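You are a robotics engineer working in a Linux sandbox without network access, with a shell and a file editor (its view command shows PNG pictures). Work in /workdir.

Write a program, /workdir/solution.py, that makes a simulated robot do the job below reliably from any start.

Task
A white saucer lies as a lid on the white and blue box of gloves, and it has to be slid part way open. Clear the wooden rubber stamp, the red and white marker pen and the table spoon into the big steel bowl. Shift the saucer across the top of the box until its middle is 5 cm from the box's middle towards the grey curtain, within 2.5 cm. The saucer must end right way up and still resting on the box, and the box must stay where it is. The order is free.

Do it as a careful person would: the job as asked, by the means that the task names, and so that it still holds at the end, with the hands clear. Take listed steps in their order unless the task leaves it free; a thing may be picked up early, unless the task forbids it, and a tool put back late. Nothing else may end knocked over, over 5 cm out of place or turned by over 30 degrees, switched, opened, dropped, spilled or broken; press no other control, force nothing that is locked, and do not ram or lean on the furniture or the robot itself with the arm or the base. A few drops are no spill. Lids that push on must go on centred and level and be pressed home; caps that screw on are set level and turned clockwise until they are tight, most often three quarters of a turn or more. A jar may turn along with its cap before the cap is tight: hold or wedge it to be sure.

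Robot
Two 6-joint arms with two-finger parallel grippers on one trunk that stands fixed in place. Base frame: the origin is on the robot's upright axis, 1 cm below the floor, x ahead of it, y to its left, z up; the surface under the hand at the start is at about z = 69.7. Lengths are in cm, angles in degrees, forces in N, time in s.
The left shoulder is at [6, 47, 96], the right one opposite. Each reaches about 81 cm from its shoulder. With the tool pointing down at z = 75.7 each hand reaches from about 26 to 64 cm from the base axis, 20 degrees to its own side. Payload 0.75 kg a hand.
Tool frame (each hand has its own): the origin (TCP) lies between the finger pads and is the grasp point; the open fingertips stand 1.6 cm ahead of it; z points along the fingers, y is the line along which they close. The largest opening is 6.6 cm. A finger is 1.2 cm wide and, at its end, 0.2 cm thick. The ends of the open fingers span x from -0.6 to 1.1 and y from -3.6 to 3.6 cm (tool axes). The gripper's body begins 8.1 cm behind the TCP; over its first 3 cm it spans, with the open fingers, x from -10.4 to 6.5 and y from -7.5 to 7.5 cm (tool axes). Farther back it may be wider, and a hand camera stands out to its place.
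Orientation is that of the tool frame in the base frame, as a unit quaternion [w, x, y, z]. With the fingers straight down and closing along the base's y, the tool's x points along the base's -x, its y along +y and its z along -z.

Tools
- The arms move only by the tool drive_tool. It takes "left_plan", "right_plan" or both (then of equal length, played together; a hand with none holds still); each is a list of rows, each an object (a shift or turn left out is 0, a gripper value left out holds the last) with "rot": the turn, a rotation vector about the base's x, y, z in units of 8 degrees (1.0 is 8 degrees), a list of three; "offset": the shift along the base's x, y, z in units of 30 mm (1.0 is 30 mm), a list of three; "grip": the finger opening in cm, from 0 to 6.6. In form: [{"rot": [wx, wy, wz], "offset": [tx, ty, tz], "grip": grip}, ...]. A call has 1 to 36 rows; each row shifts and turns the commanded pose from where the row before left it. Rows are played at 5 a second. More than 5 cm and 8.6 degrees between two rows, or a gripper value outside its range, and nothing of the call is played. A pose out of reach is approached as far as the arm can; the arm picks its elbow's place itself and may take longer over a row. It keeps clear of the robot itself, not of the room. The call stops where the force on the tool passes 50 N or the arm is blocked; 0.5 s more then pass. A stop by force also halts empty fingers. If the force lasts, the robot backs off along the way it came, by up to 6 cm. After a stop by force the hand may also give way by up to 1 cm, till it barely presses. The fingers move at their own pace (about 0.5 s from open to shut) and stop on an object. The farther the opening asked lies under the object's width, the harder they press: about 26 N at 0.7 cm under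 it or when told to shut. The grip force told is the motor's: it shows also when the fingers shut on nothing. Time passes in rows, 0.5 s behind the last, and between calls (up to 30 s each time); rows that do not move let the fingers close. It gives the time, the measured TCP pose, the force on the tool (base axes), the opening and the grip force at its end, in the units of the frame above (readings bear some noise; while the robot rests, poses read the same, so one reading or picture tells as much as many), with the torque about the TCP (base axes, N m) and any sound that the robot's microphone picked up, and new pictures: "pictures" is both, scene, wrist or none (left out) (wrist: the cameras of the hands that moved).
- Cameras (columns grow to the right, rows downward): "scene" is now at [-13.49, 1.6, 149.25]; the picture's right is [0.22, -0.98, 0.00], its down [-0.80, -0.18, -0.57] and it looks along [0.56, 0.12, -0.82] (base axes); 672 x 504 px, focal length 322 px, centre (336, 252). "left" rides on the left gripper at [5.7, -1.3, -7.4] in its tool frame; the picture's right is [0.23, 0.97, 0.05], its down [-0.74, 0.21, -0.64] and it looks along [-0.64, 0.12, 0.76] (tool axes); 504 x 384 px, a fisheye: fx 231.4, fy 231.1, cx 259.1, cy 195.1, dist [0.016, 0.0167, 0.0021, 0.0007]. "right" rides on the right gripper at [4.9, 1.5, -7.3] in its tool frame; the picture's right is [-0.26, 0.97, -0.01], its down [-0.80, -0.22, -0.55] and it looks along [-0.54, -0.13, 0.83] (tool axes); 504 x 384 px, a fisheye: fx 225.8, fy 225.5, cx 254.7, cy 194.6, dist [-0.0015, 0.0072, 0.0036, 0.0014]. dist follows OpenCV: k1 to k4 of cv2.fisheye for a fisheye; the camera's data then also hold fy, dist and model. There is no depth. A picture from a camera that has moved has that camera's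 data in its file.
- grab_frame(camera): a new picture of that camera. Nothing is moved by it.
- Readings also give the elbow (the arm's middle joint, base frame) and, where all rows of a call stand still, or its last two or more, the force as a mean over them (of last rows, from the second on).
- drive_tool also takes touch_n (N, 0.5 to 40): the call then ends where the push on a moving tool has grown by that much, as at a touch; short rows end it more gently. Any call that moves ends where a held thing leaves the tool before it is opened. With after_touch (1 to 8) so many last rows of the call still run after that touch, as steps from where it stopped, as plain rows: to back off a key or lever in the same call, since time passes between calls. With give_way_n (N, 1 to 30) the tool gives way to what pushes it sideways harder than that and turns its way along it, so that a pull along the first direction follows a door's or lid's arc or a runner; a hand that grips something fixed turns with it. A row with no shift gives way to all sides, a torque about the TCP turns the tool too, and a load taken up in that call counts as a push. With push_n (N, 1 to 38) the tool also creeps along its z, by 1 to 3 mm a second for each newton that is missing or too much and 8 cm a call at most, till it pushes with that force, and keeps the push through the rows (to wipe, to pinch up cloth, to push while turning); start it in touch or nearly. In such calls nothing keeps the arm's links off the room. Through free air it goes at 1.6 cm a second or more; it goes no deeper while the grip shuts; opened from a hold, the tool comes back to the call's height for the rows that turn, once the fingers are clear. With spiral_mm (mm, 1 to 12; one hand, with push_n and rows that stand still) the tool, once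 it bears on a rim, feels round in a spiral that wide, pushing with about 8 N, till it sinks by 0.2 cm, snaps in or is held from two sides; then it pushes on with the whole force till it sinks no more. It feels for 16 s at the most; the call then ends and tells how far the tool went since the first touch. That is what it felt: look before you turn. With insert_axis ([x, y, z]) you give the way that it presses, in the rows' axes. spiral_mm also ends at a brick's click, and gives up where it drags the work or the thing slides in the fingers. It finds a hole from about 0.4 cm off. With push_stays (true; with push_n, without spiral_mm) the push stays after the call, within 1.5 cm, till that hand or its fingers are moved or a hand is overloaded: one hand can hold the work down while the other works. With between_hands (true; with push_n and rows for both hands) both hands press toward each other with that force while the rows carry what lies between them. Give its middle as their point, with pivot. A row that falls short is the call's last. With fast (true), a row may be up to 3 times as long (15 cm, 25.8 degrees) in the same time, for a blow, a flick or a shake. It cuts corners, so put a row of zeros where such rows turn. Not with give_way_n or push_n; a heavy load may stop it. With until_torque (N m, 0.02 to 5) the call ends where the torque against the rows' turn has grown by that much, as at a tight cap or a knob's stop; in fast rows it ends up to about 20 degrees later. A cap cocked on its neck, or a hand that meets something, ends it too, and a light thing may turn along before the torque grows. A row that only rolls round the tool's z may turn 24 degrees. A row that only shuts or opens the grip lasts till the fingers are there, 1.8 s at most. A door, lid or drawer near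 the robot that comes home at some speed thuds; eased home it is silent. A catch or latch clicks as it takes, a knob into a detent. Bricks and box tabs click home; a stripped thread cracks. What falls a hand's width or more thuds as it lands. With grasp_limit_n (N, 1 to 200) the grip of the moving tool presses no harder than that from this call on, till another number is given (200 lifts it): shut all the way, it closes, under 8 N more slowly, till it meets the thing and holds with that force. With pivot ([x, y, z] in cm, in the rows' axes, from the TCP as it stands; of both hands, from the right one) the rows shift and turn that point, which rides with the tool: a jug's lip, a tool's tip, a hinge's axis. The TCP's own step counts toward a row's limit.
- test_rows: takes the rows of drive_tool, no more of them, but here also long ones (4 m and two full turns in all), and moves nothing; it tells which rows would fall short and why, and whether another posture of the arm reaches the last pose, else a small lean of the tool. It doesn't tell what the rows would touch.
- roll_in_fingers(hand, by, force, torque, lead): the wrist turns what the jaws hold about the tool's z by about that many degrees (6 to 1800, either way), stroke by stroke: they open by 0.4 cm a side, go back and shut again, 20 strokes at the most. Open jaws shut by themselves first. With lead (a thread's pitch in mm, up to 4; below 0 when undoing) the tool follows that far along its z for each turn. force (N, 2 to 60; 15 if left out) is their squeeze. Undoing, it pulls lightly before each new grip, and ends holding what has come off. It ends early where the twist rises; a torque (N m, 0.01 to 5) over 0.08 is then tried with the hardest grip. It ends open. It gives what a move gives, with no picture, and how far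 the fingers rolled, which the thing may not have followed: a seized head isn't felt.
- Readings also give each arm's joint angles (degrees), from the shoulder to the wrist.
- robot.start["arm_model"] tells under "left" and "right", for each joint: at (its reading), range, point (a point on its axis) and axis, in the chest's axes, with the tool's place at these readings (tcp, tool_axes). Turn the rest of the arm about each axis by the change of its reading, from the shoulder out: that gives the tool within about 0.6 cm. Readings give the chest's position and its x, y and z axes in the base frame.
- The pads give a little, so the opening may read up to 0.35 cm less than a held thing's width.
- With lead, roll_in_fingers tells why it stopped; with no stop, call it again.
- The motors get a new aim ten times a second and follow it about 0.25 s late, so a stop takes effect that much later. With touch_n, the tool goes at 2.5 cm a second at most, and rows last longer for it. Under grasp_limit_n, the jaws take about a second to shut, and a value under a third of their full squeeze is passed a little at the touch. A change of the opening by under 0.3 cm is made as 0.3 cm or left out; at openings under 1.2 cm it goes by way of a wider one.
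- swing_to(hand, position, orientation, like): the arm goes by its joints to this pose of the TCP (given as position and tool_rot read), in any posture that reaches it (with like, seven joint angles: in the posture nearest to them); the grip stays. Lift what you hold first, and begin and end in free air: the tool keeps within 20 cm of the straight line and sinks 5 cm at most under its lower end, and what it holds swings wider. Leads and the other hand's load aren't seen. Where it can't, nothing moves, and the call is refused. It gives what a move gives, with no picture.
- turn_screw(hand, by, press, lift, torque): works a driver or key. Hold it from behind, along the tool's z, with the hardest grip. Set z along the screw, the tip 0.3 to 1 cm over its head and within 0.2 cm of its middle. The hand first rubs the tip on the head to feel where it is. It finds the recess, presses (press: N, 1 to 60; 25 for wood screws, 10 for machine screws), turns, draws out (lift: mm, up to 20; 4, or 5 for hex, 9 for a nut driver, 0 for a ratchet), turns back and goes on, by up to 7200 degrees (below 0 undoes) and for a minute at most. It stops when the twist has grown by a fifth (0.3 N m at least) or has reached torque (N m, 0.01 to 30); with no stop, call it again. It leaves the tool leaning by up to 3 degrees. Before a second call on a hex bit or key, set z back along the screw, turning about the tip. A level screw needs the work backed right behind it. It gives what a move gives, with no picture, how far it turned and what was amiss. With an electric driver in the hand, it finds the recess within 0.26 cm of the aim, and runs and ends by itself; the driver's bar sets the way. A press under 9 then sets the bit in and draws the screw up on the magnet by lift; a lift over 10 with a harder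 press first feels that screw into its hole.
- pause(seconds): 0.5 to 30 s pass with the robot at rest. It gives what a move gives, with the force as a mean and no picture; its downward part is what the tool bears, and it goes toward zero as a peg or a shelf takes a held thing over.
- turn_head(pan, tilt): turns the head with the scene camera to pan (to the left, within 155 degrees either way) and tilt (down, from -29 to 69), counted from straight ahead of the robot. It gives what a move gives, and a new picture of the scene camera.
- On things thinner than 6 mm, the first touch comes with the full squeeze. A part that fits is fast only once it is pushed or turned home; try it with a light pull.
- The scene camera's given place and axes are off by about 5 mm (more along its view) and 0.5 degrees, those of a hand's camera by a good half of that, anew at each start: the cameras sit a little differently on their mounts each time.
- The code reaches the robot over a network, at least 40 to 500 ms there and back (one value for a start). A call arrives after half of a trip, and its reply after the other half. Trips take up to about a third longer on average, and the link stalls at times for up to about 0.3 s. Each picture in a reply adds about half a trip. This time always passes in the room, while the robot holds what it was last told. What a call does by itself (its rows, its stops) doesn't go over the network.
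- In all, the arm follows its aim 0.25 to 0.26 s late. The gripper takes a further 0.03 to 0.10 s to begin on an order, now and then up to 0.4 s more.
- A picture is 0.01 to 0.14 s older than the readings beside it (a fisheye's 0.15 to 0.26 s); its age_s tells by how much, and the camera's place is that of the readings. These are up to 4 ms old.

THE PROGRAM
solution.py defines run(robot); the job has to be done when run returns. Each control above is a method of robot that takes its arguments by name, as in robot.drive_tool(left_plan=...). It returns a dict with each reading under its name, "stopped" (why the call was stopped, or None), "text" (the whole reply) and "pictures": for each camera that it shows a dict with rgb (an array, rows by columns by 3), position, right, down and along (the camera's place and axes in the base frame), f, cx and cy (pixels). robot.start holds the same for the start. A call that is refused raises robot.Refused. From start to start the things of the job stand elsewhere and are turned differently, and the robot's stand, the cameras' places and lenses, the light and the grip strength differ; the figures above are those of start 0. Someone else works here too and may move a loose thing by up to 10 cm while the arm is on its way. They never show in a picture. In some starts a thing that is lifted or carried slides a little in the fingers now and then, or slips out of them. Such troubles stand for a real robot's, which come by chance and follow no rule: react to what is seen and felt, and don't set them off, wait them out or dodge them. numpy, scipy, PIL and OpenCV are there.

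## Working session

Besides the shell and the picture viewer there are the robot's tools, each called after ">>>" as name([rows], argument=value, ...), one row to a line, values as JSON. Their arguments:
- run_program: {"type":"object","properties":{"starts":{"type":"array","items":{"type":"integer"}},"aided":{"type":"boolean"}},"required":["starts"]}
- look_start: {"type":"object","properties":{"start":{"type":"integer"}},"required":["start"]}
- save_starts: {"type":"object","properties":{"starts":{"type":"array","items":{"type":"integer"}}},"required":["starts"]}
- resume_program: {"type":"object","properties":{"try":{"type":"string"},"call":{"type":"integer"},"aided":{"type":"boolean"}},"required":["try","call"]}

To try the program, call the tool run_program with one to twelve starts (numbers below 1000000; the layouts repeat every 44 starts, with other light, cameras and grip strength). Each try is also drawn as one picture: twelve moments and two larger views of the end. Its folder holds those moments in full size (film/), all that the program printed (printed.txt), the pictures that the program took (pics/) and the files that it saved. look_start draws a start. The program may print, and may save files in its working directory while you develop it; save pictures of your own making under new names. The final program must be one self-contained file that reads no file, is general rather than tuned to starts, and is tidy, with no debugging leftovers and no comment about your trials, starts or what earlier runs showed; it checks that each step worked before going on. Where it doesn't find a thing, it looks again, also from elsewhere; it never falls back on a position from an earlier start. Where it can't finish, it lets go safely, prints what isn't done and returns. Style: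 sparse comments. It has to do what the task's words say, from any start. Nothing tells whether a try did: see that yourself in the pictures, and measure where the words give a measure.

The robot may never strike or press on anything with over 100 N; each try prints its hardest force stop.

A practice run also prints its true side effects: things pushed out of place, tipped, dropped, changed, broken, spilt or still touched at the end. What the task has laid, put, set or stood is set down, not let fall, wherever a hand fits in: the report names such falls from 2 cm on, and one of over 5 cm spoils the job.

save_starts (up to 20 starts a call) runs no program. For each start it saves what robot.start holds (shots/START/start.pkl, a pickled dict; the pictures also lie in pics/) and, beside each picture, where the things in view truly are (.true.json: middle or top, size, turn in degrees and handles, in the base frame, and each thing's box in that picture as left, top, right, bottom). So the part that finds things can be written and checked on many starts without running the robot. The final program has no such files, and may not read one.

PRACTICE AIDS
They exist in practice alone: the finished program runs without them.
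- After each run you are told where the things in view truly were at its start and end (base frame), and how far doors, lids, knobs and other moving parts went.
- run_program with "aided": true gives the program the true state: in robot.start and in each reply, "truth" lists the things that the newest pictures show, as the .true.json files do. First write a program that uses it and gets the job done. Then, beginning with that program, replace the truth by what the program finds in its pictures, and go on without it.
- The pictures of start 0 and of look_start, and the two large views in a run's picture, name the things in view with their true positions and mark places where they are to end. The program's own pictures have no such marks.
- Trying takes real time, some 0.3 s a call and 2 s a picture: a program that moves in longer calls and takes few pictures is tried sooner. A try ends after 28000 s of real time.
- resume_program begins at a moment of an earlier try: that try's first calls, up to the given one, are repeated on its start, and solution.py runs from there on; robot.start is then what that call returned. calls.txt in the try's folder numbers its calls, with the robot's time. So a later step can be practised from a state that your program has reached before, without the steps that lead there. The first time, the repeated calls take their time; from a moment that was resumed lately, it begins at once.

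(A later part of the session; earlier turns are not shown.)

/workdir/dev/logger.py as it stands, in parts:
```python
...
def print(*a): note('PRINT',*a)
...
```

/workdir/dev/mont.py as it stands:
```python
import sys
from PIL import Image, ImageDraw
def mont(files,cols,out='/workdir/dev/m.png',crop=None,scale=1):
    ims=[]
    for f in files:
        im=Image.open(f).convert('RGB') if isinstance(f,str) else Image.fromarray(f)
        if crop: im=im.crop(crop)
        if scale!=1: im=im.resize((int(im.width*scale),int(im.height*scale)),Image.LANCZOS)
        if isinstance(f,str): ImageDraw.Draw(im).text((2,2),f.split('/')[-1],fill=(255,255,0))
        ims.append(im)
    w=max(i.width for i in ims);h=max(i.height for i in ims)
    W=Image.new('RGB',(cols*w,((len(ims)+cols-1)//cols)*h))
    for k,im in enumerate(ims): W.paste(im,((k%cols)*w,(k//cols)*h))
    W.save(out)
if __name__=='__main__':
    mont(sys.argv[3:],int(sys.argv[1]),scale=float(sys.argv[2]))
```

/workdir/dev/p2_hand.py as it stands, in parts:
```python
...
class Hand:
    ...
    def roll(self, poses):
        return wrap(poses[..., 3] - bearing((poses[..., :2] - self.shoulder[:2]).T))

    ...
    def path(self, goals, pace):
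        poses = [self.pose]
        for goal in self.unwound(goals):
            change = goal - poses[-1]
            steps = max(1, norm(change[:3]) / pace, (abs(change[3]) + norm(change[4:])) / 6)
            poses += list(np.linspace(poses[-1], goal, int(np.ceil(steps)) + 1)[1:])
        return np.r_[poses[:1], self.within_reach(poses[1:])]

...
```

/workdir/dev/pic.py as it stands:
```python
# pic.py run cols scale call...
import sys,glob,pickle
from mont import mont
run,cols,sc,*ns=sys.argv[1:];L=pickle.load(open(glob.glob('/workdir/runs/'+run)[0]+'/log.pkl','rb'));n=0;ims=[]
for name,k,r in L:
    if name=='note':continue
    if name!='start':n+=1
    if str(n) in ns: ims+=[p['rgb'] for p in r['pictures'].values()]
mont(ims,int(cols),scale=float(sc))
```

View /workdir/dev/m.png

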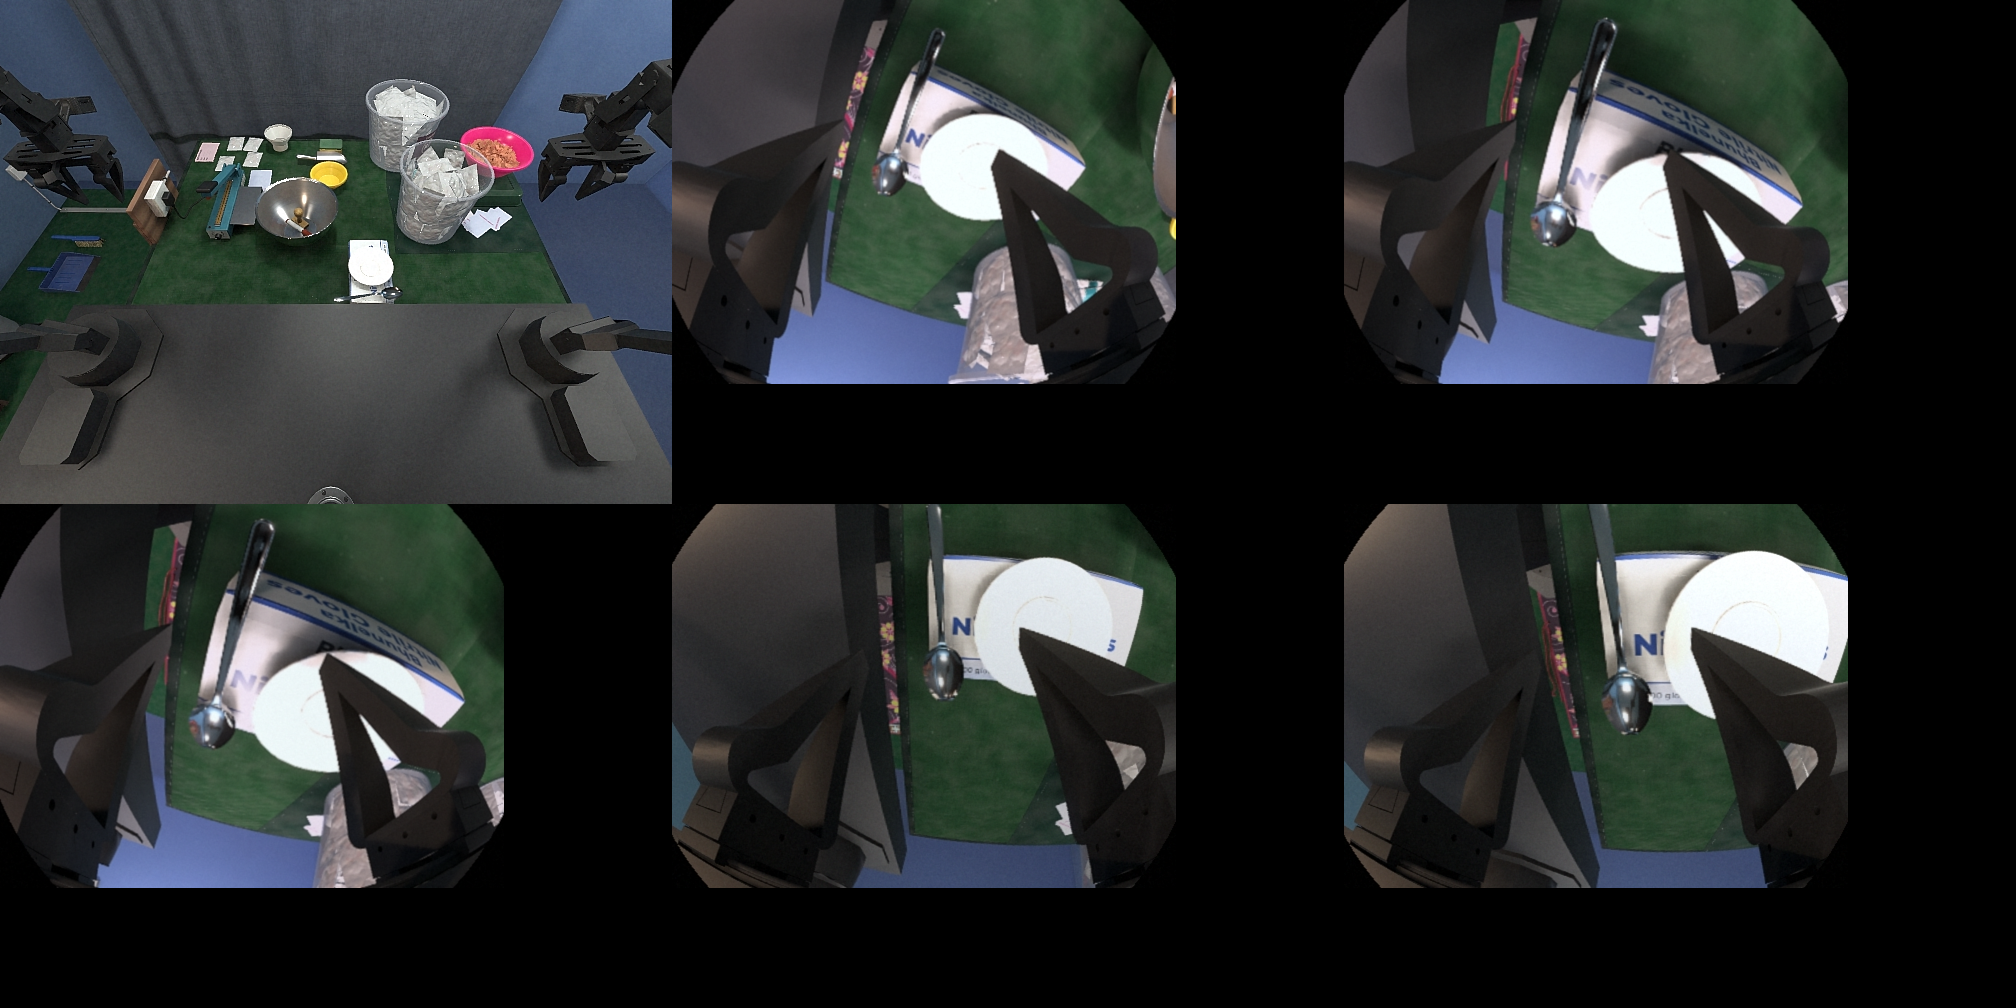

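```bash
cd /workdir/dev; grep -E '^(35[5-9]|36[0-9]) search' ../runs/017_start105/notes.txt | cut -c1-250; python3 pic.py 017_start105 4 0.8 356 358 360 362 364 367 369; cat p1_vision.py
```

```text
356 search <stamp 69.9,-2.5 z69.3 y-63 s0.40 m0.33> <fallen stamp 69.8,-0.2 z69.3 y-171 s0.37 m0.35> <stamp 25.5,-11.9 z75.8 y-4 s0.27 m0.23> <fallen stamp 26.9,-12.6 z75.8 y8 s0.25 m0.24> <stamp 37.0,-7.0 z76.4 y88 s0.10 m0.09> <fallen stamp 33.3,-1
356 search <marker 34.9,-17.5 z69.3 y-18 s0.30 m0.30> <marker 27.1,-5.5 z75.8 y-3 s0.36 m0.36> <marker 36.0,-12.4 z77.1 y4 s0.26 m0.26> <marker 51.2,13.2 z71.7 y-129 s0.54 m0.54>
356 search <spoon 55.3,36.0 z69.3 y-176 s0.60 m0.58> <spoon 35.5,-16.8 z75.8 y164 s0.48 m0.47> <spoon 35.3,-10.4 z77.1 y4 s0.23 m0.22>
358 search <spoon 35.2,-16.3 z69.3 y-179 s0.53 m0.62> <spoon 32.5,-17.0 z75.8 y-181 s0.55 m0.75> <spoon 32.9,-8.8 z77.1 y111 s0.28 m0.29>
360 search <spoon 25.6,7.4 z69.3 y-50 s0.45 m0.44> <spoon 32.6,-4.7 z75.8 y-179 s0.46 m0.60> <spoon 35.9,-6.4 z77.1 y-18 s0.19 m0.16>
362 search <spoon 55.6,1.3 z69.3 y-167 s0.42 m0.49> <spoon 41.3,-7.8 z75.8 y7 s0.32 m0.13> <spoon 36.4,-13.7 z77.1 y-10 s0.33 m0.08>
364 search <spoon 64.5,-18.0 z69.3 y-92 s0.38 m0.35>
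367 search <spoon 27.3,7.9 z69.3 y-50 s0.52 m0.66>
369 search <spoon 63.6,27.8 z69.3 y-179 s0.40 m0.45> <spoon 41.3,-4.9 z75.8 y-185 s0.29 m0.00>
"""Clear the stamp, marker and spoon into the steel bowl, then slide the saucer part way open."""
from dataclasses import dataclass, replace

import cv2
import numpy as np
from scipy.spatial.transform import Rotation

# Nominal sizes in cm; their common scale and the table's height are measured at run time.
FLOOR, TABLE_H = 1.0, 67.6
BOX = np.array([20.5, 11.6, 6.3])
SAUCER_R, SAUCER_H = 6.2, 1.65
BOWL_R = np.array([5.2, 7.0, 9.0, 10.7, 12.45])
BOWL_H = np.array([0.4, 1.7, 4.0, 7.0, 11.8])
TUB_FOOT_R, TUB_R, TUB_H = 9.5, 12.3, 23.0
KNOB_R, KNOB_H = 1.45, 5.95

EDGE_BINS = 12
UNSEEN = np.float32(0.4)
CLOTH, SOLID, RED, WOOD, WHITE, METAL = range(EDGE_BINS, EDGE_BINS + 6)


def heading(deg):
    return np.array([np.cos(np.radians(deg)), np.sin(np.radians(deg))])


def bearing(v):
    return np.degrees(np.arctan2(v[1], v[0]))


def turned(xy, deg):
    c, s = heading(deg)
    return np.asarray(xy, float) @ np.array([[c, s], [-s, c]])


def wrap(deg, period=360):
    return (deg + period / 2) % period - period / 2


def norm(v):
    return np.linalg.norm(v, axis=-1)


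def ramp(v, low, high):
    return np.clip((v - low) / (high - low), 0, 1)


def span(reach, step):
    n = int(round(reach / step))
    return np.arange(-n, n + 1) * step


# ---------------------------------------------------------------- how the things look
# A model is a table of rows (x, y, z, weight, cue); the cue is a colour class or,
# below EDGE_BINS, the direction of an edge's normal.

def patch(xy, z, cue, weight):
    xy = np.asarray(xy, float)
    one = np.ones(len(xy))
    return np.c_[xy, z * one, weight / len(xy) * one, cue * one]


def outline(xy, z, weight):
    along = np.gradient(np.asarray(xy, float), axis=0)
    return patch(xy, z, (bearing(along.T) + 90) % 180 / 180 * EDGE_BINS % EDGE_BINS, weight)


def oval(rx, n, x=0.0, ry=None, arc=(0, 360)):
    a = arc[0] + (np.arange(n) + 0.5) / n * (arc[1] - arc[0])
    return heading(a).T * [rx, ry or rx] + [x, 0]


def line(a, b, n):
    return np.linspace(a, b, n)


def mirrored(xy):
    return np.r_[xy, xy * [1, -1]]


def frame(a, b, n):
    return np.r_[mirrored(line((-a, b), (a, b), n)), line((a, -b), (a, b), n), line((-a, -b), (-a, b), n)]


def sides(xy, z, weight):
    return np.r_[outline(xy, z, weight / 2), outline(xy * [1, -1], z, weight / 2)]


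def box_model():
    """As seen from the robot, with the near end face in view."""
    a, b, h = BOX / [2, 2, 1]
    side, near, far = line((-a, b), (a, b), 14), line((-a, 1 - b), (-a, b - 1), 8), line((a, -b), (a, b), 8)
    return np.r_[sides(side, h, 0.25), outline(near, h, 0.15), outline(near, 0, 0.1), outline(far, h, 0.1),
                 patch(frame(a - 0.6, b - 0.6, 7), h, SOLID, 0.1), patch(near + [0.8, 0], h, WHITE, 0.05),
                 patch(near, 1.2, SOLID, 0.08), patch(near - [0.8, 0], 0, CLOTH, 0.07),
                 patch(np.r_[mirrored(side + [0, 1]), far + [1, 0]], h, CLOTH, 0.1)]


def marker_model():
    z = 0.85
    cap, body = line((2.3, 0.4), (6, 0.4), 5), line((-5.1, 0.35), (1.3, 0.35), 6)
    return np.r_[patch(mirrored(cap), z, RED, 0.3), patch([(-6.05, -0.25), (-6.05, 0.25)], z, RED, 0.15),
                 patch(mirrored(body), z, WHITE, 0.15), patch(mirrored(cap + [0, 0.85]), z, RED, -0.2),
                 sides(cap + [0, 0.45], z, 0.14), sides(body + [0, 0.45], z, 0.1),
                 sides(line((-6.2, 0.7), (-5.8, 0.7), 2), z, 0.06),
                 np.concatenate([outline([(x, -0.3), (x, 0.3)], z, 0.025) for x in (-6.45, -5.6, 1.8, 6.45)])]


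def spoon_model():
    x = np.linspace(-8.3, 2.5, 13)
    half = np.interp(x, [-8.3, -5, 0], [0.55, 0.43, 0.27])
    z = np.interp(x, [-9, -5, -1, 2.5], [0.1, 0.45, 1.1, 1.6])
    return np.r_[sides(np.c_[x, half], z, 0.35), outline(oval(2.87, 16, 6.05, 1.8, (-160, 160)), 1.05, 0.27),
                 outline(oval(0.5, 3, -8.5, arc=(110, 250)), z[0], 0.05),
                 patch(np.c_[x, 0 * x], z, METAL, 0.17), patch(oval(2.0, 10, 6.05, 1.1), 1.05, METAL, 0.18),
                 patch(oval(3.7, 10, 6.05, 2.6, (-130, 130)), 1.05, METAL, -0.15),
                 patch(np.r_[mirrored(np.c_[x, half + 0.8][::2]), [(-9.9, 0)]], 0.7, METAL, -0.15)]


def stamp_model():
    return np.r_[outline(oval(KNOB_R, 16), KNOB_H, 0.25), patch(oval(KNOB_R - 0.4, 8), KNOB_H, WOOD, 0.35),
                 patch(oval(KNOB_R + 0.6, 10), KNOB_H, WOOD, -0.25),
                 sides(line((-2.5, 1.4), (2.5, 1.4), 6), 1.8, 0.15),
                 outline(line((2.85, -1), (2.85, 1), 3), 1.8, 0.05), outline(line((-2.85, -1), (-2.85, 1), 3), 1.8, 0.05),
                 patch(frame(2.4, 1.0, 3), 1.8, WOOD, 0.35), patch(frame(3.7, 2.2, 4), 1.5, WOOD, -0.25)]


def fallen_stamp_model():
    z, knob = 1.45, 2.25
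    block = frame(0.45, 2.4, 4) - [2.6, 0]
    beside = mirrored(np.array([(-0.7, 2.3), (-2.6, 3.7), (-4.7, 1), (-4.7, 2.5), (0, 1.8)]))
    return np.r_[outline(oval(KNOB_R, 10, knob, arc=(-130, 130)), z, 0.2),
                 outline(line((-3.6, -2.5), (-3.6, 2.5), 5), z, 0.1), sides(line((-3.3, 2.9), (-2.1, 2.9), 2), z, 0.08),
                 patch(oval(KNOB_R - 0.4, 8, knob), z, WOOD, 0.25), patch(block, z, WOOD, 0.3),
                 patch(line((-1.5, 0), (0.5, 0), 3), z, WOOD, 0.12),
                 patch(np.r_[oval(KNOB_R + 0.6, 8, knob, arc=(-120, 120)), beside], z, WOOD, -0.5)]


def tub_model():
    wall = [patch(oval(TUB_FOOT_R - 1 + (TUB_R - TUB_FOOT_R) * k, 14), TUB_H * k, SOLID, 0.12) for k in (0.05, 0.3, 0.6)]
    return np.r_[outline(oval(TUB_FOOT_R, 20, arc=(70, 250)), 0.3, 0.3), outline(oval(TUB_R, 30), TUB_H, 0.2),
                 np.concatenate(wall), patch(oval(TUB_FOOT_R + 1.2, 12, arc=(90, 220)), 0, CLOTH, 0.14)]


MODELS = {
    'fingertips': np.r_[sides(line((-0.5, 3.3), (0.1, 3.3), 6), 0, 0.5), sides(line((-0.55, 3.45), (-0.25, 4.3), 6), 0, 0.5)],
    'box': box_model(), 'marker': marker_model(), 'spoon': spoon_model(), 'tub': tub_model(),
    'stamp': stamp_model(), 'fallen stamp': fallen_stamp_model(),
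    'saucer': np.r_[outline(oval(SAUCER_R, 48), SAUCER_H, 0.7), patch(oval(SAUCER_R - 0.7, 24), SAUCER_H, WHITE, 0.3)],
    'bowl': np.r_[outline(oval(BOWL_R[-1], 60), BOWL_H[-1], 0.6), patch(oval(BOWL_R[-1] - 1, 30), BOWL_H[-1], SOLID, 0.25),
                  patch(oval(BOWL_R[-1] + 1, 30), BOWL_H[-1], CLOTH, 0.15), outline(oval(BOWL_R[0], 20), BOWL_H[0], 0.1)],
    'bowl floor': outline(oval(BOWL_R[0], 40), BOWL_H[0], 1.0),
}


@dataclass
class Sighting:
    model: str
    xy: np.ndarray
    z: float  # of the surface that it rests on
    yaw: float = 0.0
    score: float = 0.0
    match: float = 0.0  # the score's share of what the part in view could reach

    def points(self, local):
        return np.c_[self.xy + turned(local[:, :2], self.yaw), self.z + local[:, 2]]


def greenness(rgb):
    r, g, b = np.log(rgb + 2).transpose(2, 0, 1)
    return (g - 0.7 * r - 0.3 * b) * ramp(g - b, -0.1, 0.0) * ramp(g - r, 0.0, 0.08)


class View:
    """One picture, in which models are looked for on level planes."""

    def __init__(self, picture, shift=0.0):
        self.lens = picture
        self.position = np.asarray(picture['position'], float) + shift
        self.axes = np.array([picture['right'], picture['down'], picture['along']], float).T
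        self.rgb = cv2.GaussianBlur(np.asarray(picture['rgb'], np.float32), (0, 0), 0.6)
        self.shown = np.ones(self.rgb.shape[:2], np.float32)
        darkest, brightest = self.rgb.min(2), self.rgb.max(2)
        pale = self.rgb[(darkest > 0.7 * brightest) & (darkest > 90) & (brightest < 250)]
        if len(pale) > 200:
            self.rgb /= np.median(pale / pale.mean(1, keepdims=True), axis=0)
        green = greenness(self.rgb)[brightest > 20]
        self.cloth_green = np.median(green[green > 0.12]) if (green > 0.12).sum() > 500 else 0.35

    def project(self, points):
        lens = self.lens
        c = (np.asarray(points) - self.position) @ self.axes
        if 'dist' in lens:
            r = norm(c[..., :2]) + 1e-9
            angle = np.arctan2(r, c[..., 2])
            gain = angle * np.polyval([*lens['dist'][::-1], 1], angle ** 2) / r
        else:
            gain = 1 / np.maximum(c[..., 2], 1e-3)
        pixels = c[..., :2] * gain[..., None] * [lens['f'], lens.get('fy', lens['f'])]
        return (pixels + [lens['cx'], lens['cy']]).astype(np.float32)

    def hide(self, points):
        hull = cv2.convexHull(np.round(self.project(points)).astype(np.int32))
        cv2.fillConvexPoly(self.shown, hull, 0)

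    def cues(self, low, size, z, cell, slack):
        """Edge and colour maps of a level plane, indexed [cue, x, y]."""
        x, y = np.meshgrid(*(low[i] + cell * np.arange(size[i]) for i in (0, 1)), indexing='ij')
        pixels = self.project(np.stack([x, y, np.full_like(x, z)], -1))
        rgb = cv2.remap(self.rgb, pixels, None, cv2.INTER_LINEAR, borderMode=cv2.BORDER_REPLICATE)
        shown = cv2.remap(self.shown, pixels, None, cv2.INTER_NEAREST)

        r, g, b = np.log(rgb + 6).transpose(2, 0, 1)
        cloth = ramp(greenness(rgb) / self.cloth_green, 0.3, 0.65)
        red = ramp(r - g - 0.4 * (g - b).clip(0), 0.25, 0.45)
        wood = ramp(r - b, 0.22, 0.4) * ramp(g - b, 0.03, 0.15) * ramp(r - g, -0.02, 0.06) * (1 - red)
        plain = (1 - cloth) * (1 - red) * (1 - wood)
        light = rgb.min(2)
        light = light / max(np.percentile(light, 97), 100)
        slim = cv2.morphologyEx(cloth, cv2.MORPH_CLOSE, np.ones((int(4 / cell) | 1,) * 2))
        metal = plain * np.maximum(ramp(-light, -0.75, -0.5), slim)
        colours = [cloth, 1 - cloth, red, wood, plain * ramp(light, 0.45, 0.7), metal]

        pixel = (self.position[2] - z) / self.lens['f'] / cell
        sigma = max(0.7, 0.5 * pixel)
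        smooth = cv2.GaussianBlur(np.sqrt(rgb + 10), (0, 0), sigma) * 100 * max(1.0, pixel)
        dy, dx = (cv2.Sobel(smooth, -1, i, 1 - i, scale=1 / 8) for i in (1, 0))
        best = np.hypot(dx, dy).argmax(2)[..., None]
        dx, dy = (np.take_along_axis(d, best, 2)[..., 0] for d in (dx, dy))
        edge = (cv2.Canny(dy.astype(np.int16), dx.astype(np.int16), 8, 22, L2gradient=True) > 0) & (shown > 0)
        normal = np.degrees(np.arctan2(dy, dx))
        edges = []
        for k in range(EDGE_BINS):
            fits = edge & (np.abs(wrap(normal - k * 180 / EDGE_BINS, 180)) < 18)
            far = cv2.distanceTransform((~fits).astype(np.uint8), cv2.DIST_L2, 5)
            edges.append(np.exp(-0.5 * (np.minimum(far, 100) * cell / slack) ** 2))
        colours = [cv2.GaussianBlur(c, (0, 0), 0.5 * slack / cell) for c in colours]
        return np.where(shown > 0, edges + colours, UNSEEN).astype(np.float32)

    def scan(self, name, centre, reach, step, trials, allowed=None):
        """The best place of a model near centre for each trial (z, scale, yaw)."""
        model, eye = MODELS[name], self.position
        shifts = [span(r, step) for r in np.broadcast_to(reach, 2)]
        level = np.mean([z + scale * model[:, 2].mean() for z, scale, _ in trials])

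        def spots(z, scale, yaw):
            xy = centre + turned(model[:, :2] * scale, yaw)
            zoom = (eye[2] - level) / (eye[2] - z - model[:, 2:3] * scale)
            return [eye[i] + (xy[:, i:i + 1] + shifts[i] - eye[i]) * zoom for i in (0, 1)]

        places = [spots(*trial) for trial in trials]
        cell = min(step, 0.25)
        low = np.min([[p.min() for p in place] for place in places], 0) - 1
        high = np.max([[p.max() for p in place] for place in places], 0) + 1
        slack = max(step, 1.2 * (eye[2] - level) / self.lens['f'], 0.15)
        cues = self.cues(low, np.ceil((high - low) / cell).astype(int), level, cell, slack)
        grid = centre + np.stack(np.meshgrid(*shifts, indexing='ij'), -1)
        barred = 10.0 * ~allowed(grid) if allowed else 0
        found = []
        for (z, _, yaw), place in zip(trials, places):
            cue = np.where(model[:, 4] < EDGE_BINS, np.round(model[:, 4] + yaw / 180 * EDGE_BINS) % EDGE_BINS, model[:, 4])
            rows, cols = (np.round((place[i] - low[i]) / cell).astype(int) for i in (0, 1))
            values = cues[cue.astype(int)[:, None, None], rows[:, :, None], cols[:, None, :]]
            score = np.tensordot(model[:, 3].astype(np.float32), values, 1) - barred
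            i, j = np.unravel_index(score.argmax(), score.shape)
            weights = model[:, 3] * (values[:, i, j] != UNSEEN)
            match = weights @ values[:, i, j] / max(weights.clip(0).sum(), 0.5 * model[:, 3].clip(0).sum())
            found.append(Sighting(name, grid[i, j], z, yaw, score[i, j], match if score[i, j] > -5 else 0))
        return found

    def find(self, guess, scale, reach, turn=0, allowed=None, stretch=0):
        """Look for a model within reach (cm) and turn (degrees) of a guess: coarsely, then finely."""
        stages = (reach, 0.4, span(turn, 5), [0]), (0.8, 0.07, span(min(turn, 5), 1), span(stretch, 0.025))
        for reach, step, turns, growths in stages:
            trials = [(guess.z, scale * (1 + g), guess.yaw + t) for t in turns for g in growths]
            guess = best_of(self.scan(guess.model, guess.xy, reach, step, trials, allowed))
        return guess


def best_of(sightings):
    return max(sightings, key=lambda s: s.score)
```

View /workdir/dev/m.png

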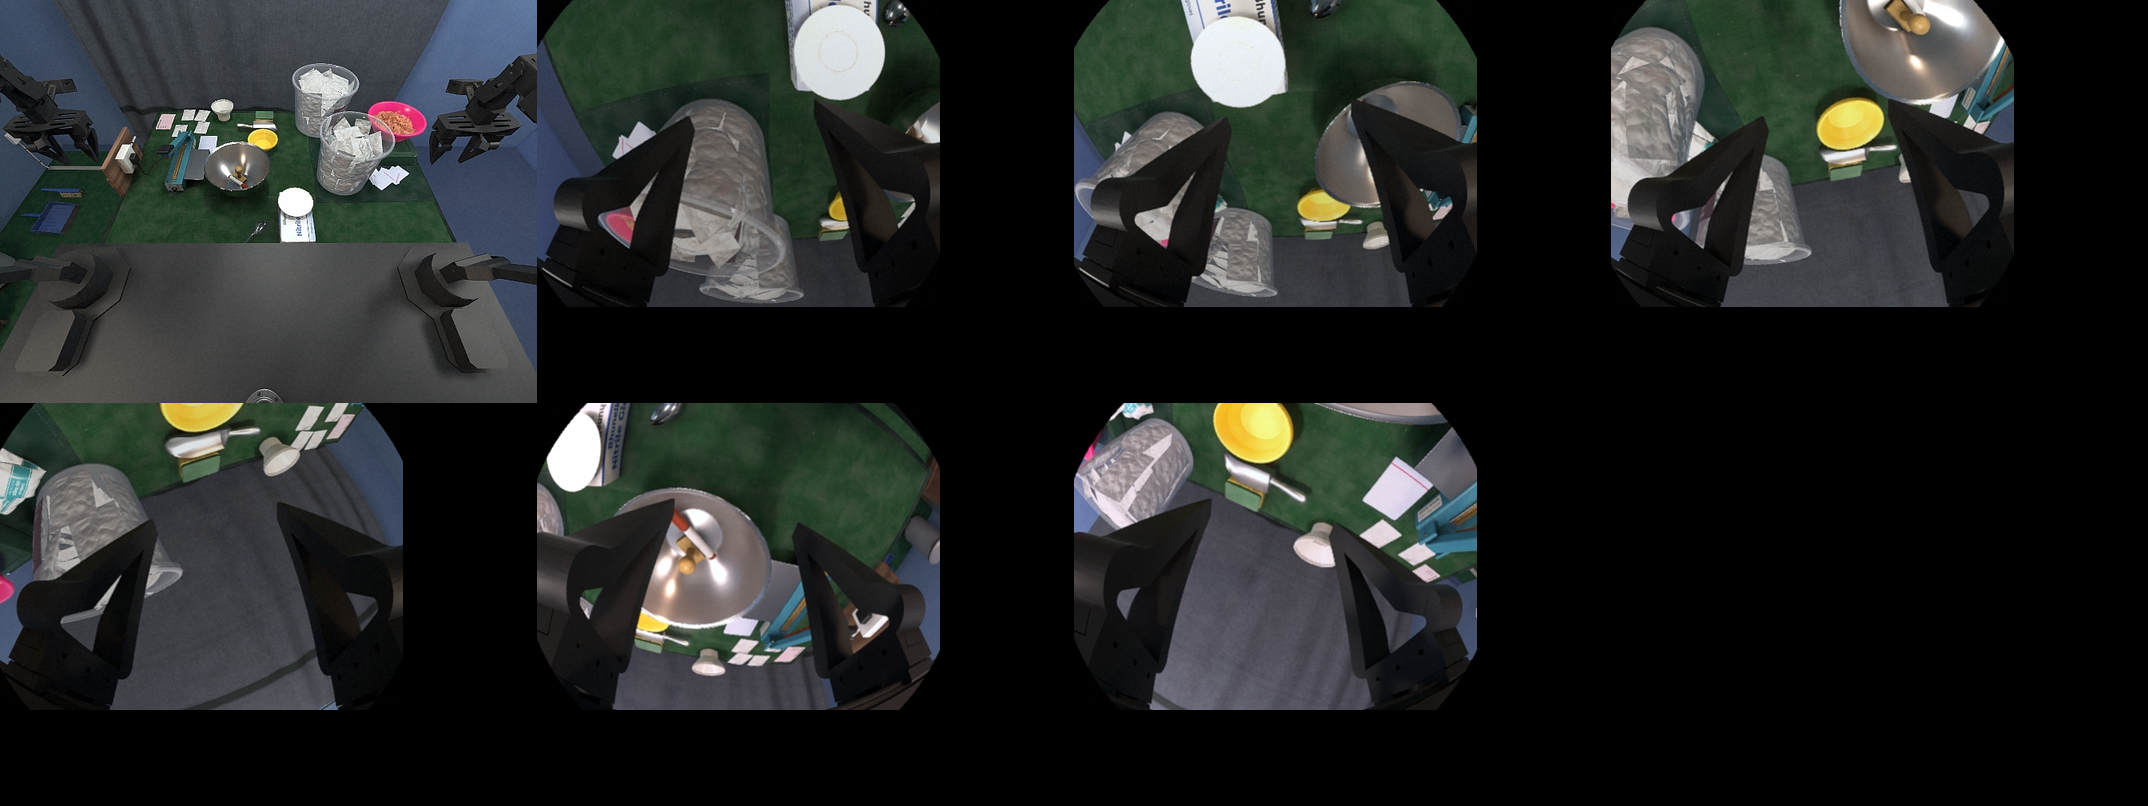

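```bash
cd /workdir/dev; cat t20.py; python3 t20.py spoon '01[2-7]_*' | cut -c1-170
```

```text
import sys,glob,re
from cue import *
for p in sorted(sum((glob.glob('/workdir/runs/'+a) for a in sys.argv[2:]),[])):
    L=pickle.load(open(p+'/log.pkl','rb'));n=0;cur=None;T={}
    for name,k,r in L:
        if name=='note':
            if r[0]=='plan': cur=f"{p.split('runs/0')[-1].replace('start','')} {n} {r[2]} "+re.sub(' +',' ',r[3])+f' c{r[4]}' if r[1]==sys.argv[1] and float(r[4])>4 else None
            elif cur and r[0]=='down': cur+=' down '+r[1]
            elif cur and r[0]=='grip': cur+=' grip '+r[1]+' '+re.sub(' +',' ',r[3])
            elif cur and r[0] in('lifted','PRINT'): print(cur,r[0][:4],r[1][:22]);cur=None
            continue
        if name!='start': n+=1
12_13 136 l [ -1. -115.4 -24.6 18.4] c22.54 down -0.04 grip 0.64 [ 0.06 -0.02 -0.04] lift 0.64
13_13 201 l [ -1. -94.2 -29.5 0.6] c9.00 down 0.21 grip 0.69 [-0. 0.11 0.2 ] lift 0.69
14_44 156 l [-1. 60.9 10.3 -6.2] c8.57 down -0.54 grip 0.00 [ 0.17 -0.07 -0.48] PRIN spoon: the fingers clo
14_47 222 l [ -2.2 -12.5 -14.5 5.9] c5.48 PRIN spoon: it is no longer
14_47 232 l [ -2. 7.6 -15.3 5.5] c5.61 PRIN spoon: it is no longer
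14_47 242 l [ -2.1 -28.6 -14. 5.9] c5.51 PRIN spoon: it is no longer
14_47 293 l [ -1. -24.7 -10.9 3.9] c4.15 down -0.06 grip 0.67 [ 0.3 -0.36 -0.08] lift 0.67
14_49 315 r [ -1. -26.8 14.7 15.7] c8.46 down 0.17 grip 0.63 [ 0.04 -0.22 0.17] lift 0.63
14_56 188 l [ -1.1 -42.3 -21.3 0.4] c6.12 down -0.15 grip 0.62 [-0.17 -0.12 -0.18] lift 0.62
15_47 309 r [ -1. -132.5 -8.3 11. ] c44.86 PRIN spoon: no hand has roo
15_47 314 r [ -1. -173.2 -10. 13.4] c36.09 PRIN spoon: the arm was sto
15_47 325 r [ -1. -144.9 -35. 25.5] c75.97 PRIN spoon: no hand has roo
15_47 325 r [ -1. -144.9 -35. 25.5] c75.97 PRIN spoon: no hand has roo
15_47 325 r [ -1. -144.9 -35. 25.5] c75.97 PRIN spoon: no hand has roo
15_47 325 r [ -1. -144.9 -35. 25.5] c75.97 PRIN spoon: no hand has roo
15_47 502 r [ -1. -178.9 -35. 26.8] c77.95 PRIN spoon: no hand has roo
15_47 502 r [ -1. -178.9 -35. 26.8] c77.95 PRIN spoon: no hand has roo
15_47 502 r [ -1. -178.9 -35. 26.8] c77.95 PRIN spoon: no hand has roo
15_47 502 r [ -1. -178.9 -35. 26.8] c77.95 PRIN spoon: no hand has roo
15_47 502 r [ -1. -178.9 -35. 26.8] c77.95 PRIN spoon: no hand has roo
15_47 502 r [ -1. -178.9 -35. 26.8] c77.95 PRIN spoon: no hand has roo
15_47 502 r [ -1. -178.9 -35. 26.8] c77.95 PRIN spoon: no hand has rooTraceback (most recent call last):
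  File "/workdir/dev/t20.py", line 4, in <module>
    L=pickle.load(open(p+'/log.pkl','rb'));n=0;cur=None;T={}
                  ~~~~^^^^^^^^^^^^^^^^^^^
FileNotFoundError: [Errno 2] No such file or directory: '/workdir/runs/016_start47/log.pkl'
```

```bash
cd /workdir/dev; cat > t21.py <<'E'
# every spoon closing: true place along the spoon, lean, opening, force, what followed
import sys,glob,re,os,pickle,numpy as np
from scipy.spatial.transform import Rotation
rows=[]
for p in sorted(glob.glob('/workdir/runs/0*')):
    if not os.path.exists(p+'/log.pkl'): continue
    try: L=pickle.load(open(p+'/log.pkl','rb'))
    except Exception: continue
    C=[(k,r) for name,k,r in L if name=='drive_tool']
    sp=None
    def spoon(r):
        for t in r.get('truth',[]):
            if t['name']=='spoon' and 'centre' in t: return t
    for i,(k,r) in enumerate(C):
        s='left' if 'left_plan' in k else 'right'
        before=sp; sp=spoon(r) or sp
        if k[s+'_plan'][0].get('grip')==0 and before:
            ax=Rotation.from_quat(np.roll(r[s+'_tool_rot'],-1)).as_matrix()
            tip=np.array(r[s+'_position'])+ax@[0.3,0,1.6]
            d=tip-before['centre'];h=np.array([np.cos(np.radians(before['yaw'])),np.sin(np.radians(before['yaw']))]);n=np.array([-h[1],h[0]])
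            if abs(d[:2]@n)>2.5 or abs(d[:2]@h)>9 or abs(d[2])>3: continue
            nxt=[(c[1][s+'_opening'],c[1][s+'_finger_force'],(spoon(c[1]) or {}).get('tilt'),round((spoon(c[1]) or before)['centre'][2]-before['centre'][2]),'S' if c[1]['stopped'] else '') for c in C[i:i+3]]
            rows.append((d[:2]@h,f"{p.split('runs/0')[-1].replace('start',''):7s} {s[0]} al {d[:2]@h:5.1f} la {np.degrees(-ax[:2,2]@h):4.0f} lx {np.degrees(-ax[:2,2]@n):4.0f} t0 {before['tilt']:3d} "+' '.join(f'[{a:.2f} {b:.0f} t{c} +{e}{f}]' for a,b,c,e,f in nxt)))
for _,r in sorted(rows): print(r)
E
python3 t21.py
```

```text
Traceback (most recent call last):
  File "/workdir/dev/t21.py", line 9, in <module>
    C=[(k,r) for name,k,r in L if name=='drive_tool']
                 ^^^^^^^^
ValueError: not enough values to unpack (expected 3, got 2)
```

```bash
cd /workdir/dev; sed -i "s/C=\[(k,r) for name,k,r in L if name=='drive_tool'\]/C=[l[1:] for l in L if len(l)==3 and l[0]=='drive_tool']/" t21.py; python3 t21.py
```

```text
11_11   l al  -7.3 la    1 lx   -1 t0   3 [1.12 25 t2 +0] [1.12 25 t3 +4] [1.12 24 t3 +17]
10_4    l al  -6.2 la   -3 lx   -2 t0   1 [1.08 33 t2 +0] [1.08 33 t3 +5] [1.08 33 t10 +16]
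17_100  l al  -6.2 la  -23 lx    1 t0  14 [0.00 25 t0 +0] [0.00 25 t0 +0] [6.59 0 t0 +0]
17_100  l al  -6.0 la  -23 lx    2 t0   0 [0.00 25 t0 +0] [0.00 25 t0 +0] [6.59 0 t0 +0]
17_100  l al  -5.8 la  -21 lx    3 t0   0 [0.98 33 t0 +0] [0.98 33 t0 +5] [0.98 33 t19 +22]
17_100  l al  -5.7 la  -24 lx    2 t0   0 [0.00 26 t0 +0] [0.00 26 t0 +0] [6.58 0 t0 +0]
14_46   l al  -5.5 la   -0 lx    2 t0   4 [1.02 33 t3 +0] [1.02 33 t3 +5] [1.02 33 t6 +23]
17_100  l al  -5.4 la  -19 lx   -4 t0  17 [0.00 25 t17 +0] [0.00 25 t17 +0] [6.59 0 t17 +0]
17_100  r al  -4.9 la  -20 lx  -13 t0   0 [0.00 24 t17 +0] [0.00 24 t17 +0] [6.58 0 t17 +0]
17_107  l al  -4.9 la  -10 lx   -4 t0   0 [0.91 33 t1 +0] [0.91 33 t1 +5] [0.91 33 t9 +16]
10_3    l al  -4.9 la  -14 lx   -5 t0   4 [0.00 26 t4 +0] [0.00 26 t4 +0] [6.59 0 t4 +0]
10_3    l al  -4.8 la  -15 lx   -5 t0   4 [0.94 33 t8 +0] [0.94 33 t8 +4] [0.94 33 t19 +22]
17_103  r al  -4.7 la    6 lx   -0 t0   1 [1.04 27 t0 +0] [1.04 27 t2 +4] [1.04 27 t1 +-2]
14_48   l al  -4.7 la   -7 lx    2 t0   1 [1.01 33 t0 +0] [1.01 33 t1 +5] [1.01 33 t8 +17]
15_47   r al  -4.7 la    2 lx   -1 t0   1 [1.01 33 t5 +0] [1.01 32 t18 +3] [1.58 0 t41 +-1]
13_12   l al  -4.7 la    2 lx    2 t0   0 [0.92 34 t0 +0] [0.92 33 t1 +6] [0.92 34 t11 +23]
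12_19   l al  -4.5 la   -2 lx   -2 t0   1 [0.00 23 t1 +0] [0.00 23 t1 +0] [6.58 0 t1 +0]
10_2    l al  -4.5 la    3 lx   -0 t0   2 [1.01 25 t2 +0] [1.01 25 t2 +5] [1.01 25 t10 +23]
17_97   l al  -4.5 la   -8 lx    5 t0   1 [1.01 33 t1 +0] [1.01 33 t0 +4] [1.01 33 t12 +16]
17_105  l al  -4.3 la   -4 lx    8 t0   2 [0.00 26 t2 +0] [0.00 26 t2 +0] [6.60 0 t2 +0]
14_47   r al  -4.2 la   -1 lx   -1 t0   1 [0.98 33 t9 +0] [0.98 33 t10 +4] [0.98 33 t15 +-2]
14_46   r al  -4.2 la   -1 lx    1 t0   1 [1.02 32 t2 +0] [1.01 33 t3 +5] [1.01 33 t3 +-2]
09_6    r al  -4.1 la   -1 lx    1 t0   1 [0.95 24 t1 +0] [0.95 24 t2 +5] [0.95 24 t5 +-2]
12_12   l al  -4.1 la    1 lx   -1 t0  17 [0.86 34 t13 +0] [0.00 26 t14 +0S] [0.00 25 t14 +0]
17_103  l al  -4.0 la   -5 lx   -1 t0   0 [0.92 28 t0 +0] [0.92 26 t1 +4] [0.92 27 t17 +23]
17_105  l al  -4.0 la   -4 lx    9 t0   2 [0.00 26 t7 +0] [0.00 26 t2 +0] [6.60 0 t2 +0]
17_105  l al  -4.0 la   -3 lx    9 t0   2 [0.00 24 t8 +0] [0.00 24 t2 +0] [6.60 0 t2 +0]
15_51   l al  -4.0 la   -7 lx   -2 t0   0 [0.99 31 t0 +0] [0.99 30 t1 +4] [1.60 0 t4 +0]
10_3    r al  -3.9 la   -1 lx   -0 t0   1 [0.95 32 t3 +0] [0.95 33 t3 +4] [0.95 33 t4 +-1]
15_51   l al  -3.9 la   -7 lx   -2 t0   4 [0.99 31 t4 +0] [0.99 32 t3 +5] [0.99 30 t14 +16]
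17_105  l al  -3.9 la   -5 lx    8 t0   2 [0.00 26 t2 +0] [0.00 26 t2 +0] [6.60 0 t2 +0]
13_12   r al  -3.8 la    0 lx    0 t0   1 [0.89 33 t3 +0] [0.89 33 t2 +5] [0.89 33 t4 +-1]
12_19   l al  -3.8 la   -2 lx   -3 t0   1 [0.88 30 t1 +0] [0.88 30 t2 +4] [0.88 30 t10 +16]
17_88   l al  -3.8 la   -4 lx   -1 t0  13 [0.91 22 t14 +0] [0.91 22 t15 +5] [0.00 17 t14 +-6S]
17_100  r al  -3.7 la   -1 lx    0 t0   1 [0.90 32 t1 +0] [0.90 33 t1 +5] [0.90 33 t3 +0]
11_10   l al  -3.7 la    2 lx    0 t0  17 [0.92 20 t17 +0] [0.21 20 t92 +4] [0.21 20 t92 +12]
12_12   r al  -3.5 la   -0 lx    0 t0   1 [0.89 33 t1 +0] [0.89 33 t1 +5] [0.89 32 t1 +-2]
14_56   r al  -3.5 la   -1 lx    1 t0   1 [0.90 28 t5 +0] [0.90 29 t5 +5] [0.90 30 t9 +-1]
13_15   r al  -3.5 la    4 lx   -1 t0   1 [0.94 32 t1 +0] [0.94 33 t1 +5] [0.94 33 t2 +-1]
17_91   l al  -3.4 la  -11 lx   -4 t0   0 [0.86 31 t3 +0] [0.86 31 t4 +5] [0.86 31 t13 +22]
11_9    l al  -3.4 la   -3 lx   -0 t0   1 [0.96 25 t1 +0] [0.96 25 t1 +4] [0.96 25 t8 +17]
12_15   l al  -3.4 la    1 lx    0 t0   0 [0.87 33 t4 +0] [0.85 33 t4 +4] [0.85 33 t9 +24]
10_6    r al  -3.3 la    0 lx    0 t0   1 [0.90 24 t1 +0] [0.90 24 t2 +5] [0.90 24 t1 +-1]
15_44   l al  -3.3 la   -7 lx   -0 t0   1 [0.91 33 t0 +0] [0.91 33 t1 +4] [1.49 0 t14 +0]
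15_44   l al  -3.3 la   -5 lx   -1 t0  14 [0.89 33 t9 +0] [0.86 33 t16 +5] [0.86 33 t14 +17]
17_88   l al  -3.2 la   -5 lx   -0 t0   1 [0.91 21 t0 +0] [0.00 16 t13 +0S] [0.00 16 t13 +0]
14_60   r al  -3.2 la    5 lx   -1 t0   4 [0.79 30 t1 +0] [0.81 30 t2 +5] [0.81 30 t1 +-1]
13_15   l al  -3.1 la    0 lx   -0 t0   4 [0.84 33 t5 +0] [0.85 33 t5 +4] [0.85 33 t5 +23]
10_2    r al  -3.0 la   -1 lx    0 t0   1 [0.96 25 t2 +0] [0.96 25 t3 +5] [0.93 25 t2 +-2]
17_101  l al  -3.0 la   -9 lx   -1 t0  14 [0.84 27 t14 +0] [0.17 27 t87 +4] [0.15 27 t94 +22]
12_15   r al  -3.0 la    6 lx   -1 t0   1 [0.92 33 t1 +0] [0.92 34 t1 +4] [0.92 33 t1 +-1]
17_91   r al  -3.0 la   -1 lx   -0 t0   1 [0.92 31 t4 +0] [0.92 31 t3 +5] [0.92 31 t11 +0]
08_0    l al  -2.9 la   -0 lx    0 t0   1 [0.86 26 t1 +0] [0.86 26 t1 +4] [0.86 26 t6 +17]
14_49   l al  -2.7 la   16 lx   -1 t0  17 [0.73 33 t18 +0] [0.73 33 t19 +4] [0.73 32 t17 +23]
14_50   r al  -2.7 la    1 lx    0 t0   1 [0.82 32 t4 +0] [0.82 33 t4 +5] [0.82 32 t4 +-1]
11_7    r al  -2.7 la    0 lx   -0 t0   0 [0.84 28 t0 +0] [0.84 28 t0 +5] [0.84 28 t1 +4]
13_16   r al  -2.6 la    5 lx   -1 t0  14 [0.74 31 t14 +0] [0.74 31 t13 +5] [0.74 31 t15 +-1]
10_1    l al  -2.6 la    2 lx   -1 t0   1 [0.92 33 t1 +0] [0.92 33 t0 +4] [0.92 33 t11 +16]
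15_45   l al  -2.5 la    6 lx   -1 t0   1 [0.88 33 t3 +0] [0.88 33 t3 +5] [1.52 0 t14 +0]
10_6    l al  -2.5 la    1 lx    0 t0   0 [0.83 24 t0 +0] [0.84 24 t1 +4] [0.84 24 t8 +23]
12_17   l al  -2.4 la    4 lx    2 t0   2 [0.83 33 t2 +0] [0.83 34 t1 +4] [0.83 33 t5 +19]
11_8    l al  -2.4 la    0 lx    0 t0   1 [0.85 26 t1 +0] [0.85 26 t1 +4] [0.85 26 t4 +18]
09_6    l al  -2.4 la    0 lx    0 t0   0 [0.83 24 t1 +0] [0.84 25 t1 +5] [0.84 24 t2 +24]
15_49   l al  -2.3 la   -6 lx    4 t0   1 [0.85 33 t1 +0] [0.85 33 t0 +4] [1.45 0 t9 +0]
14_45   l al  -2.3 la    6 lx   -1 t0  14 [0.84 33 t14 +0] [0.00 25 t17 +0S] [0.00 25 t17 +0]
15_45   l al  -2.3 la    7 lx   -1 t0  14 [0.84 33 t12 +0] [0.84 33 t12 +5] [0.84 33 t23 +17]
14_50   l al  -2.2 la   -3 lx   -1 t0   0 [0.80 33 t2 +0] [0.80 33 t2 +5] [0.80 33 t9 +22]
15_49   l al  -2.2 la   -5 lx    4 t0  14 [0.82 33 t10 +0] [0.82 33 t11 +4] [0.82 33 t20 +16]
17_98   l al  -2.1 la    3 lx   -1 t0   2 [0.83 31 t2 +0] [0.83 32 t3 +5] [0.83 31 t8 +17]
12_12   l al  -2.1 la  -10 lx   -3 t0  14 [0.66 33 t14 +0] [0.66 33 t13 +5] [0.66 33 t18 +23]
17_93   l al  -2.0 la   -5 lx    4 t0   1 [0.84 25 t1 +0] [0.84 25 t1 +5] [0.84 25 t13 +17]
17_105  r al  -2.0 la    8 lx    4 t0   2 [0.77 33 t2 +0] [0.77 33 t3 +5] [0.77 33 t12 +-1]
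17_101  r al  -1.9 la    0 lx    0 t0  14 [0.78 27 t14 +0] [0.15 27 t88 +5] [0.17 27 t94 +-3]
14_62   l al  -1.8 la   -1 lx   -0 t0   1 [0.73 33 t1 +0] [0.73 33 t1 +5] [0.73 33 t4 +16]
11_7    l al  -1.8 la    4 lx    1 t0   0 [0.80 28 t0 +0] [0.80 28 t1 +4] [0.80 28 t2 +24]
15_57   r al  -1.7 la   -0 lx   -0 t0   1 [0.81 25 t2 +0] [0.81 25 t2 +5] [1.39 0 t1 +0]
12_18   l al  -1.7 la    0 lx    0 t0   1 [0.72 33 t1 +0] [0.74 33 t1 +4] [0.74 33 t5 +16]
13_13   r al  -1.7 la    0 lx   -0 t0   1 [0.79 25 t1 +0] [0.80 25 t2 +5] [0.80 26 t0 +-2]
17_105  l al  -1.6 la    1 lx   -1 t0  17 [0.73 33 t19 +0] [0.00 27 t87 +6] [0.00 27 t87 +20]
09_5    l al  -1.6 la   -0 lx   -0 t0   1 [0.79 24 t1 +0] [0.79 24 t2 +4] [0.78 24 t11 +17]
12_14   l al  -1.6 la    5 lx   -1 t0   1 [0.80 29 t4 +0] [0.80 29 t4 +4] [0.80 29 t8 +16]
14_47   r al  -1.4 la    1 lx   -3 t0   0 [0.74 33 t1 +0] [0.77 33 t1 +5] [0.77 33 t1 +5]
12_13   l al  -1.2 la   24 lx  -16 t0  17 [0.64 25 t19 +0] [0.64 25 t18 +4] [0.60 25 t16 +22]
13_13   l al  -0.9 la   28 lx    0 t0   0 [0.69 24 t1 +0] [0.69 25 t1 +5] [0.67 26 t3 +22]
14_60   l al  -0.8 la   -2 lx   -3 t0   0 [0.68 30 t2 +0] [0.68 30 t2 +5] [0.68 30 t4 +22]
15_57   r al  -0.5 la   -0 lx    0 t0   1 [0.70 25 t7 +0] [0.70 25 t7 +5] [0.70 25 t6 +-1]
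14_47   l al  -0.5 la  -11 lx    4 t0   0 [0.67 33 t2 +0] [0.67 33 t2 +5] [0.70 33 t14 +22]
11_10   l al  -0.5 la    0 lx   -0 t0  28 [0.65 20 t28 +0] [0.65 19 t27 +4] [0.65 20 t27 +19]
14_56   l al  -0.4 la  -22 lx   -1 t0   4 [0.62 29 t7 +0] [0.62 29 t7 +5] [0.62 28 t20 +23]
17_105  l al  -0.3 la  -18 lx    1 t0  14 [0.00 31 t85 +1] [0.00 29 t93 +19] [6.60 0 t14 +0]
14_49   r al  -0.3 la   15 lx   15 t0  14 [0.63 33 t12 +0] [0.63 33 t12 +5] [0.61 33 t34 +17]
15_57   l al  -0.1 la  -12 lx    1 t0   4 [0.64 25 t6 +0] [0.64 25 t7 +5] [0.64 25 t5 +23]
17_105  l al  -0.0 la  -11 lx   -0 t0  14 [0.00 30 t86 +1] [0.00 30 t88 +19] [6.58 0 t17 +0]
14_45   l al   0.0 la    6 lx   -1 t0  17 [0.64 33 t17 +0] [0.64 33 t17 +5] [0.64 33 t16 +18]
17_88   l al   0.1 la  -13 lx  -15 t0  14 [0.14 22 t71 +1] [0.14 22 t71 +5] [0.12 22 t83 +23]
13_16   l al   0.4 la    1 lx   -0 t0  14 [0.51 31 t13 +0] [0.51 30 t13 +5] [0.47 31 t25 +23]
```

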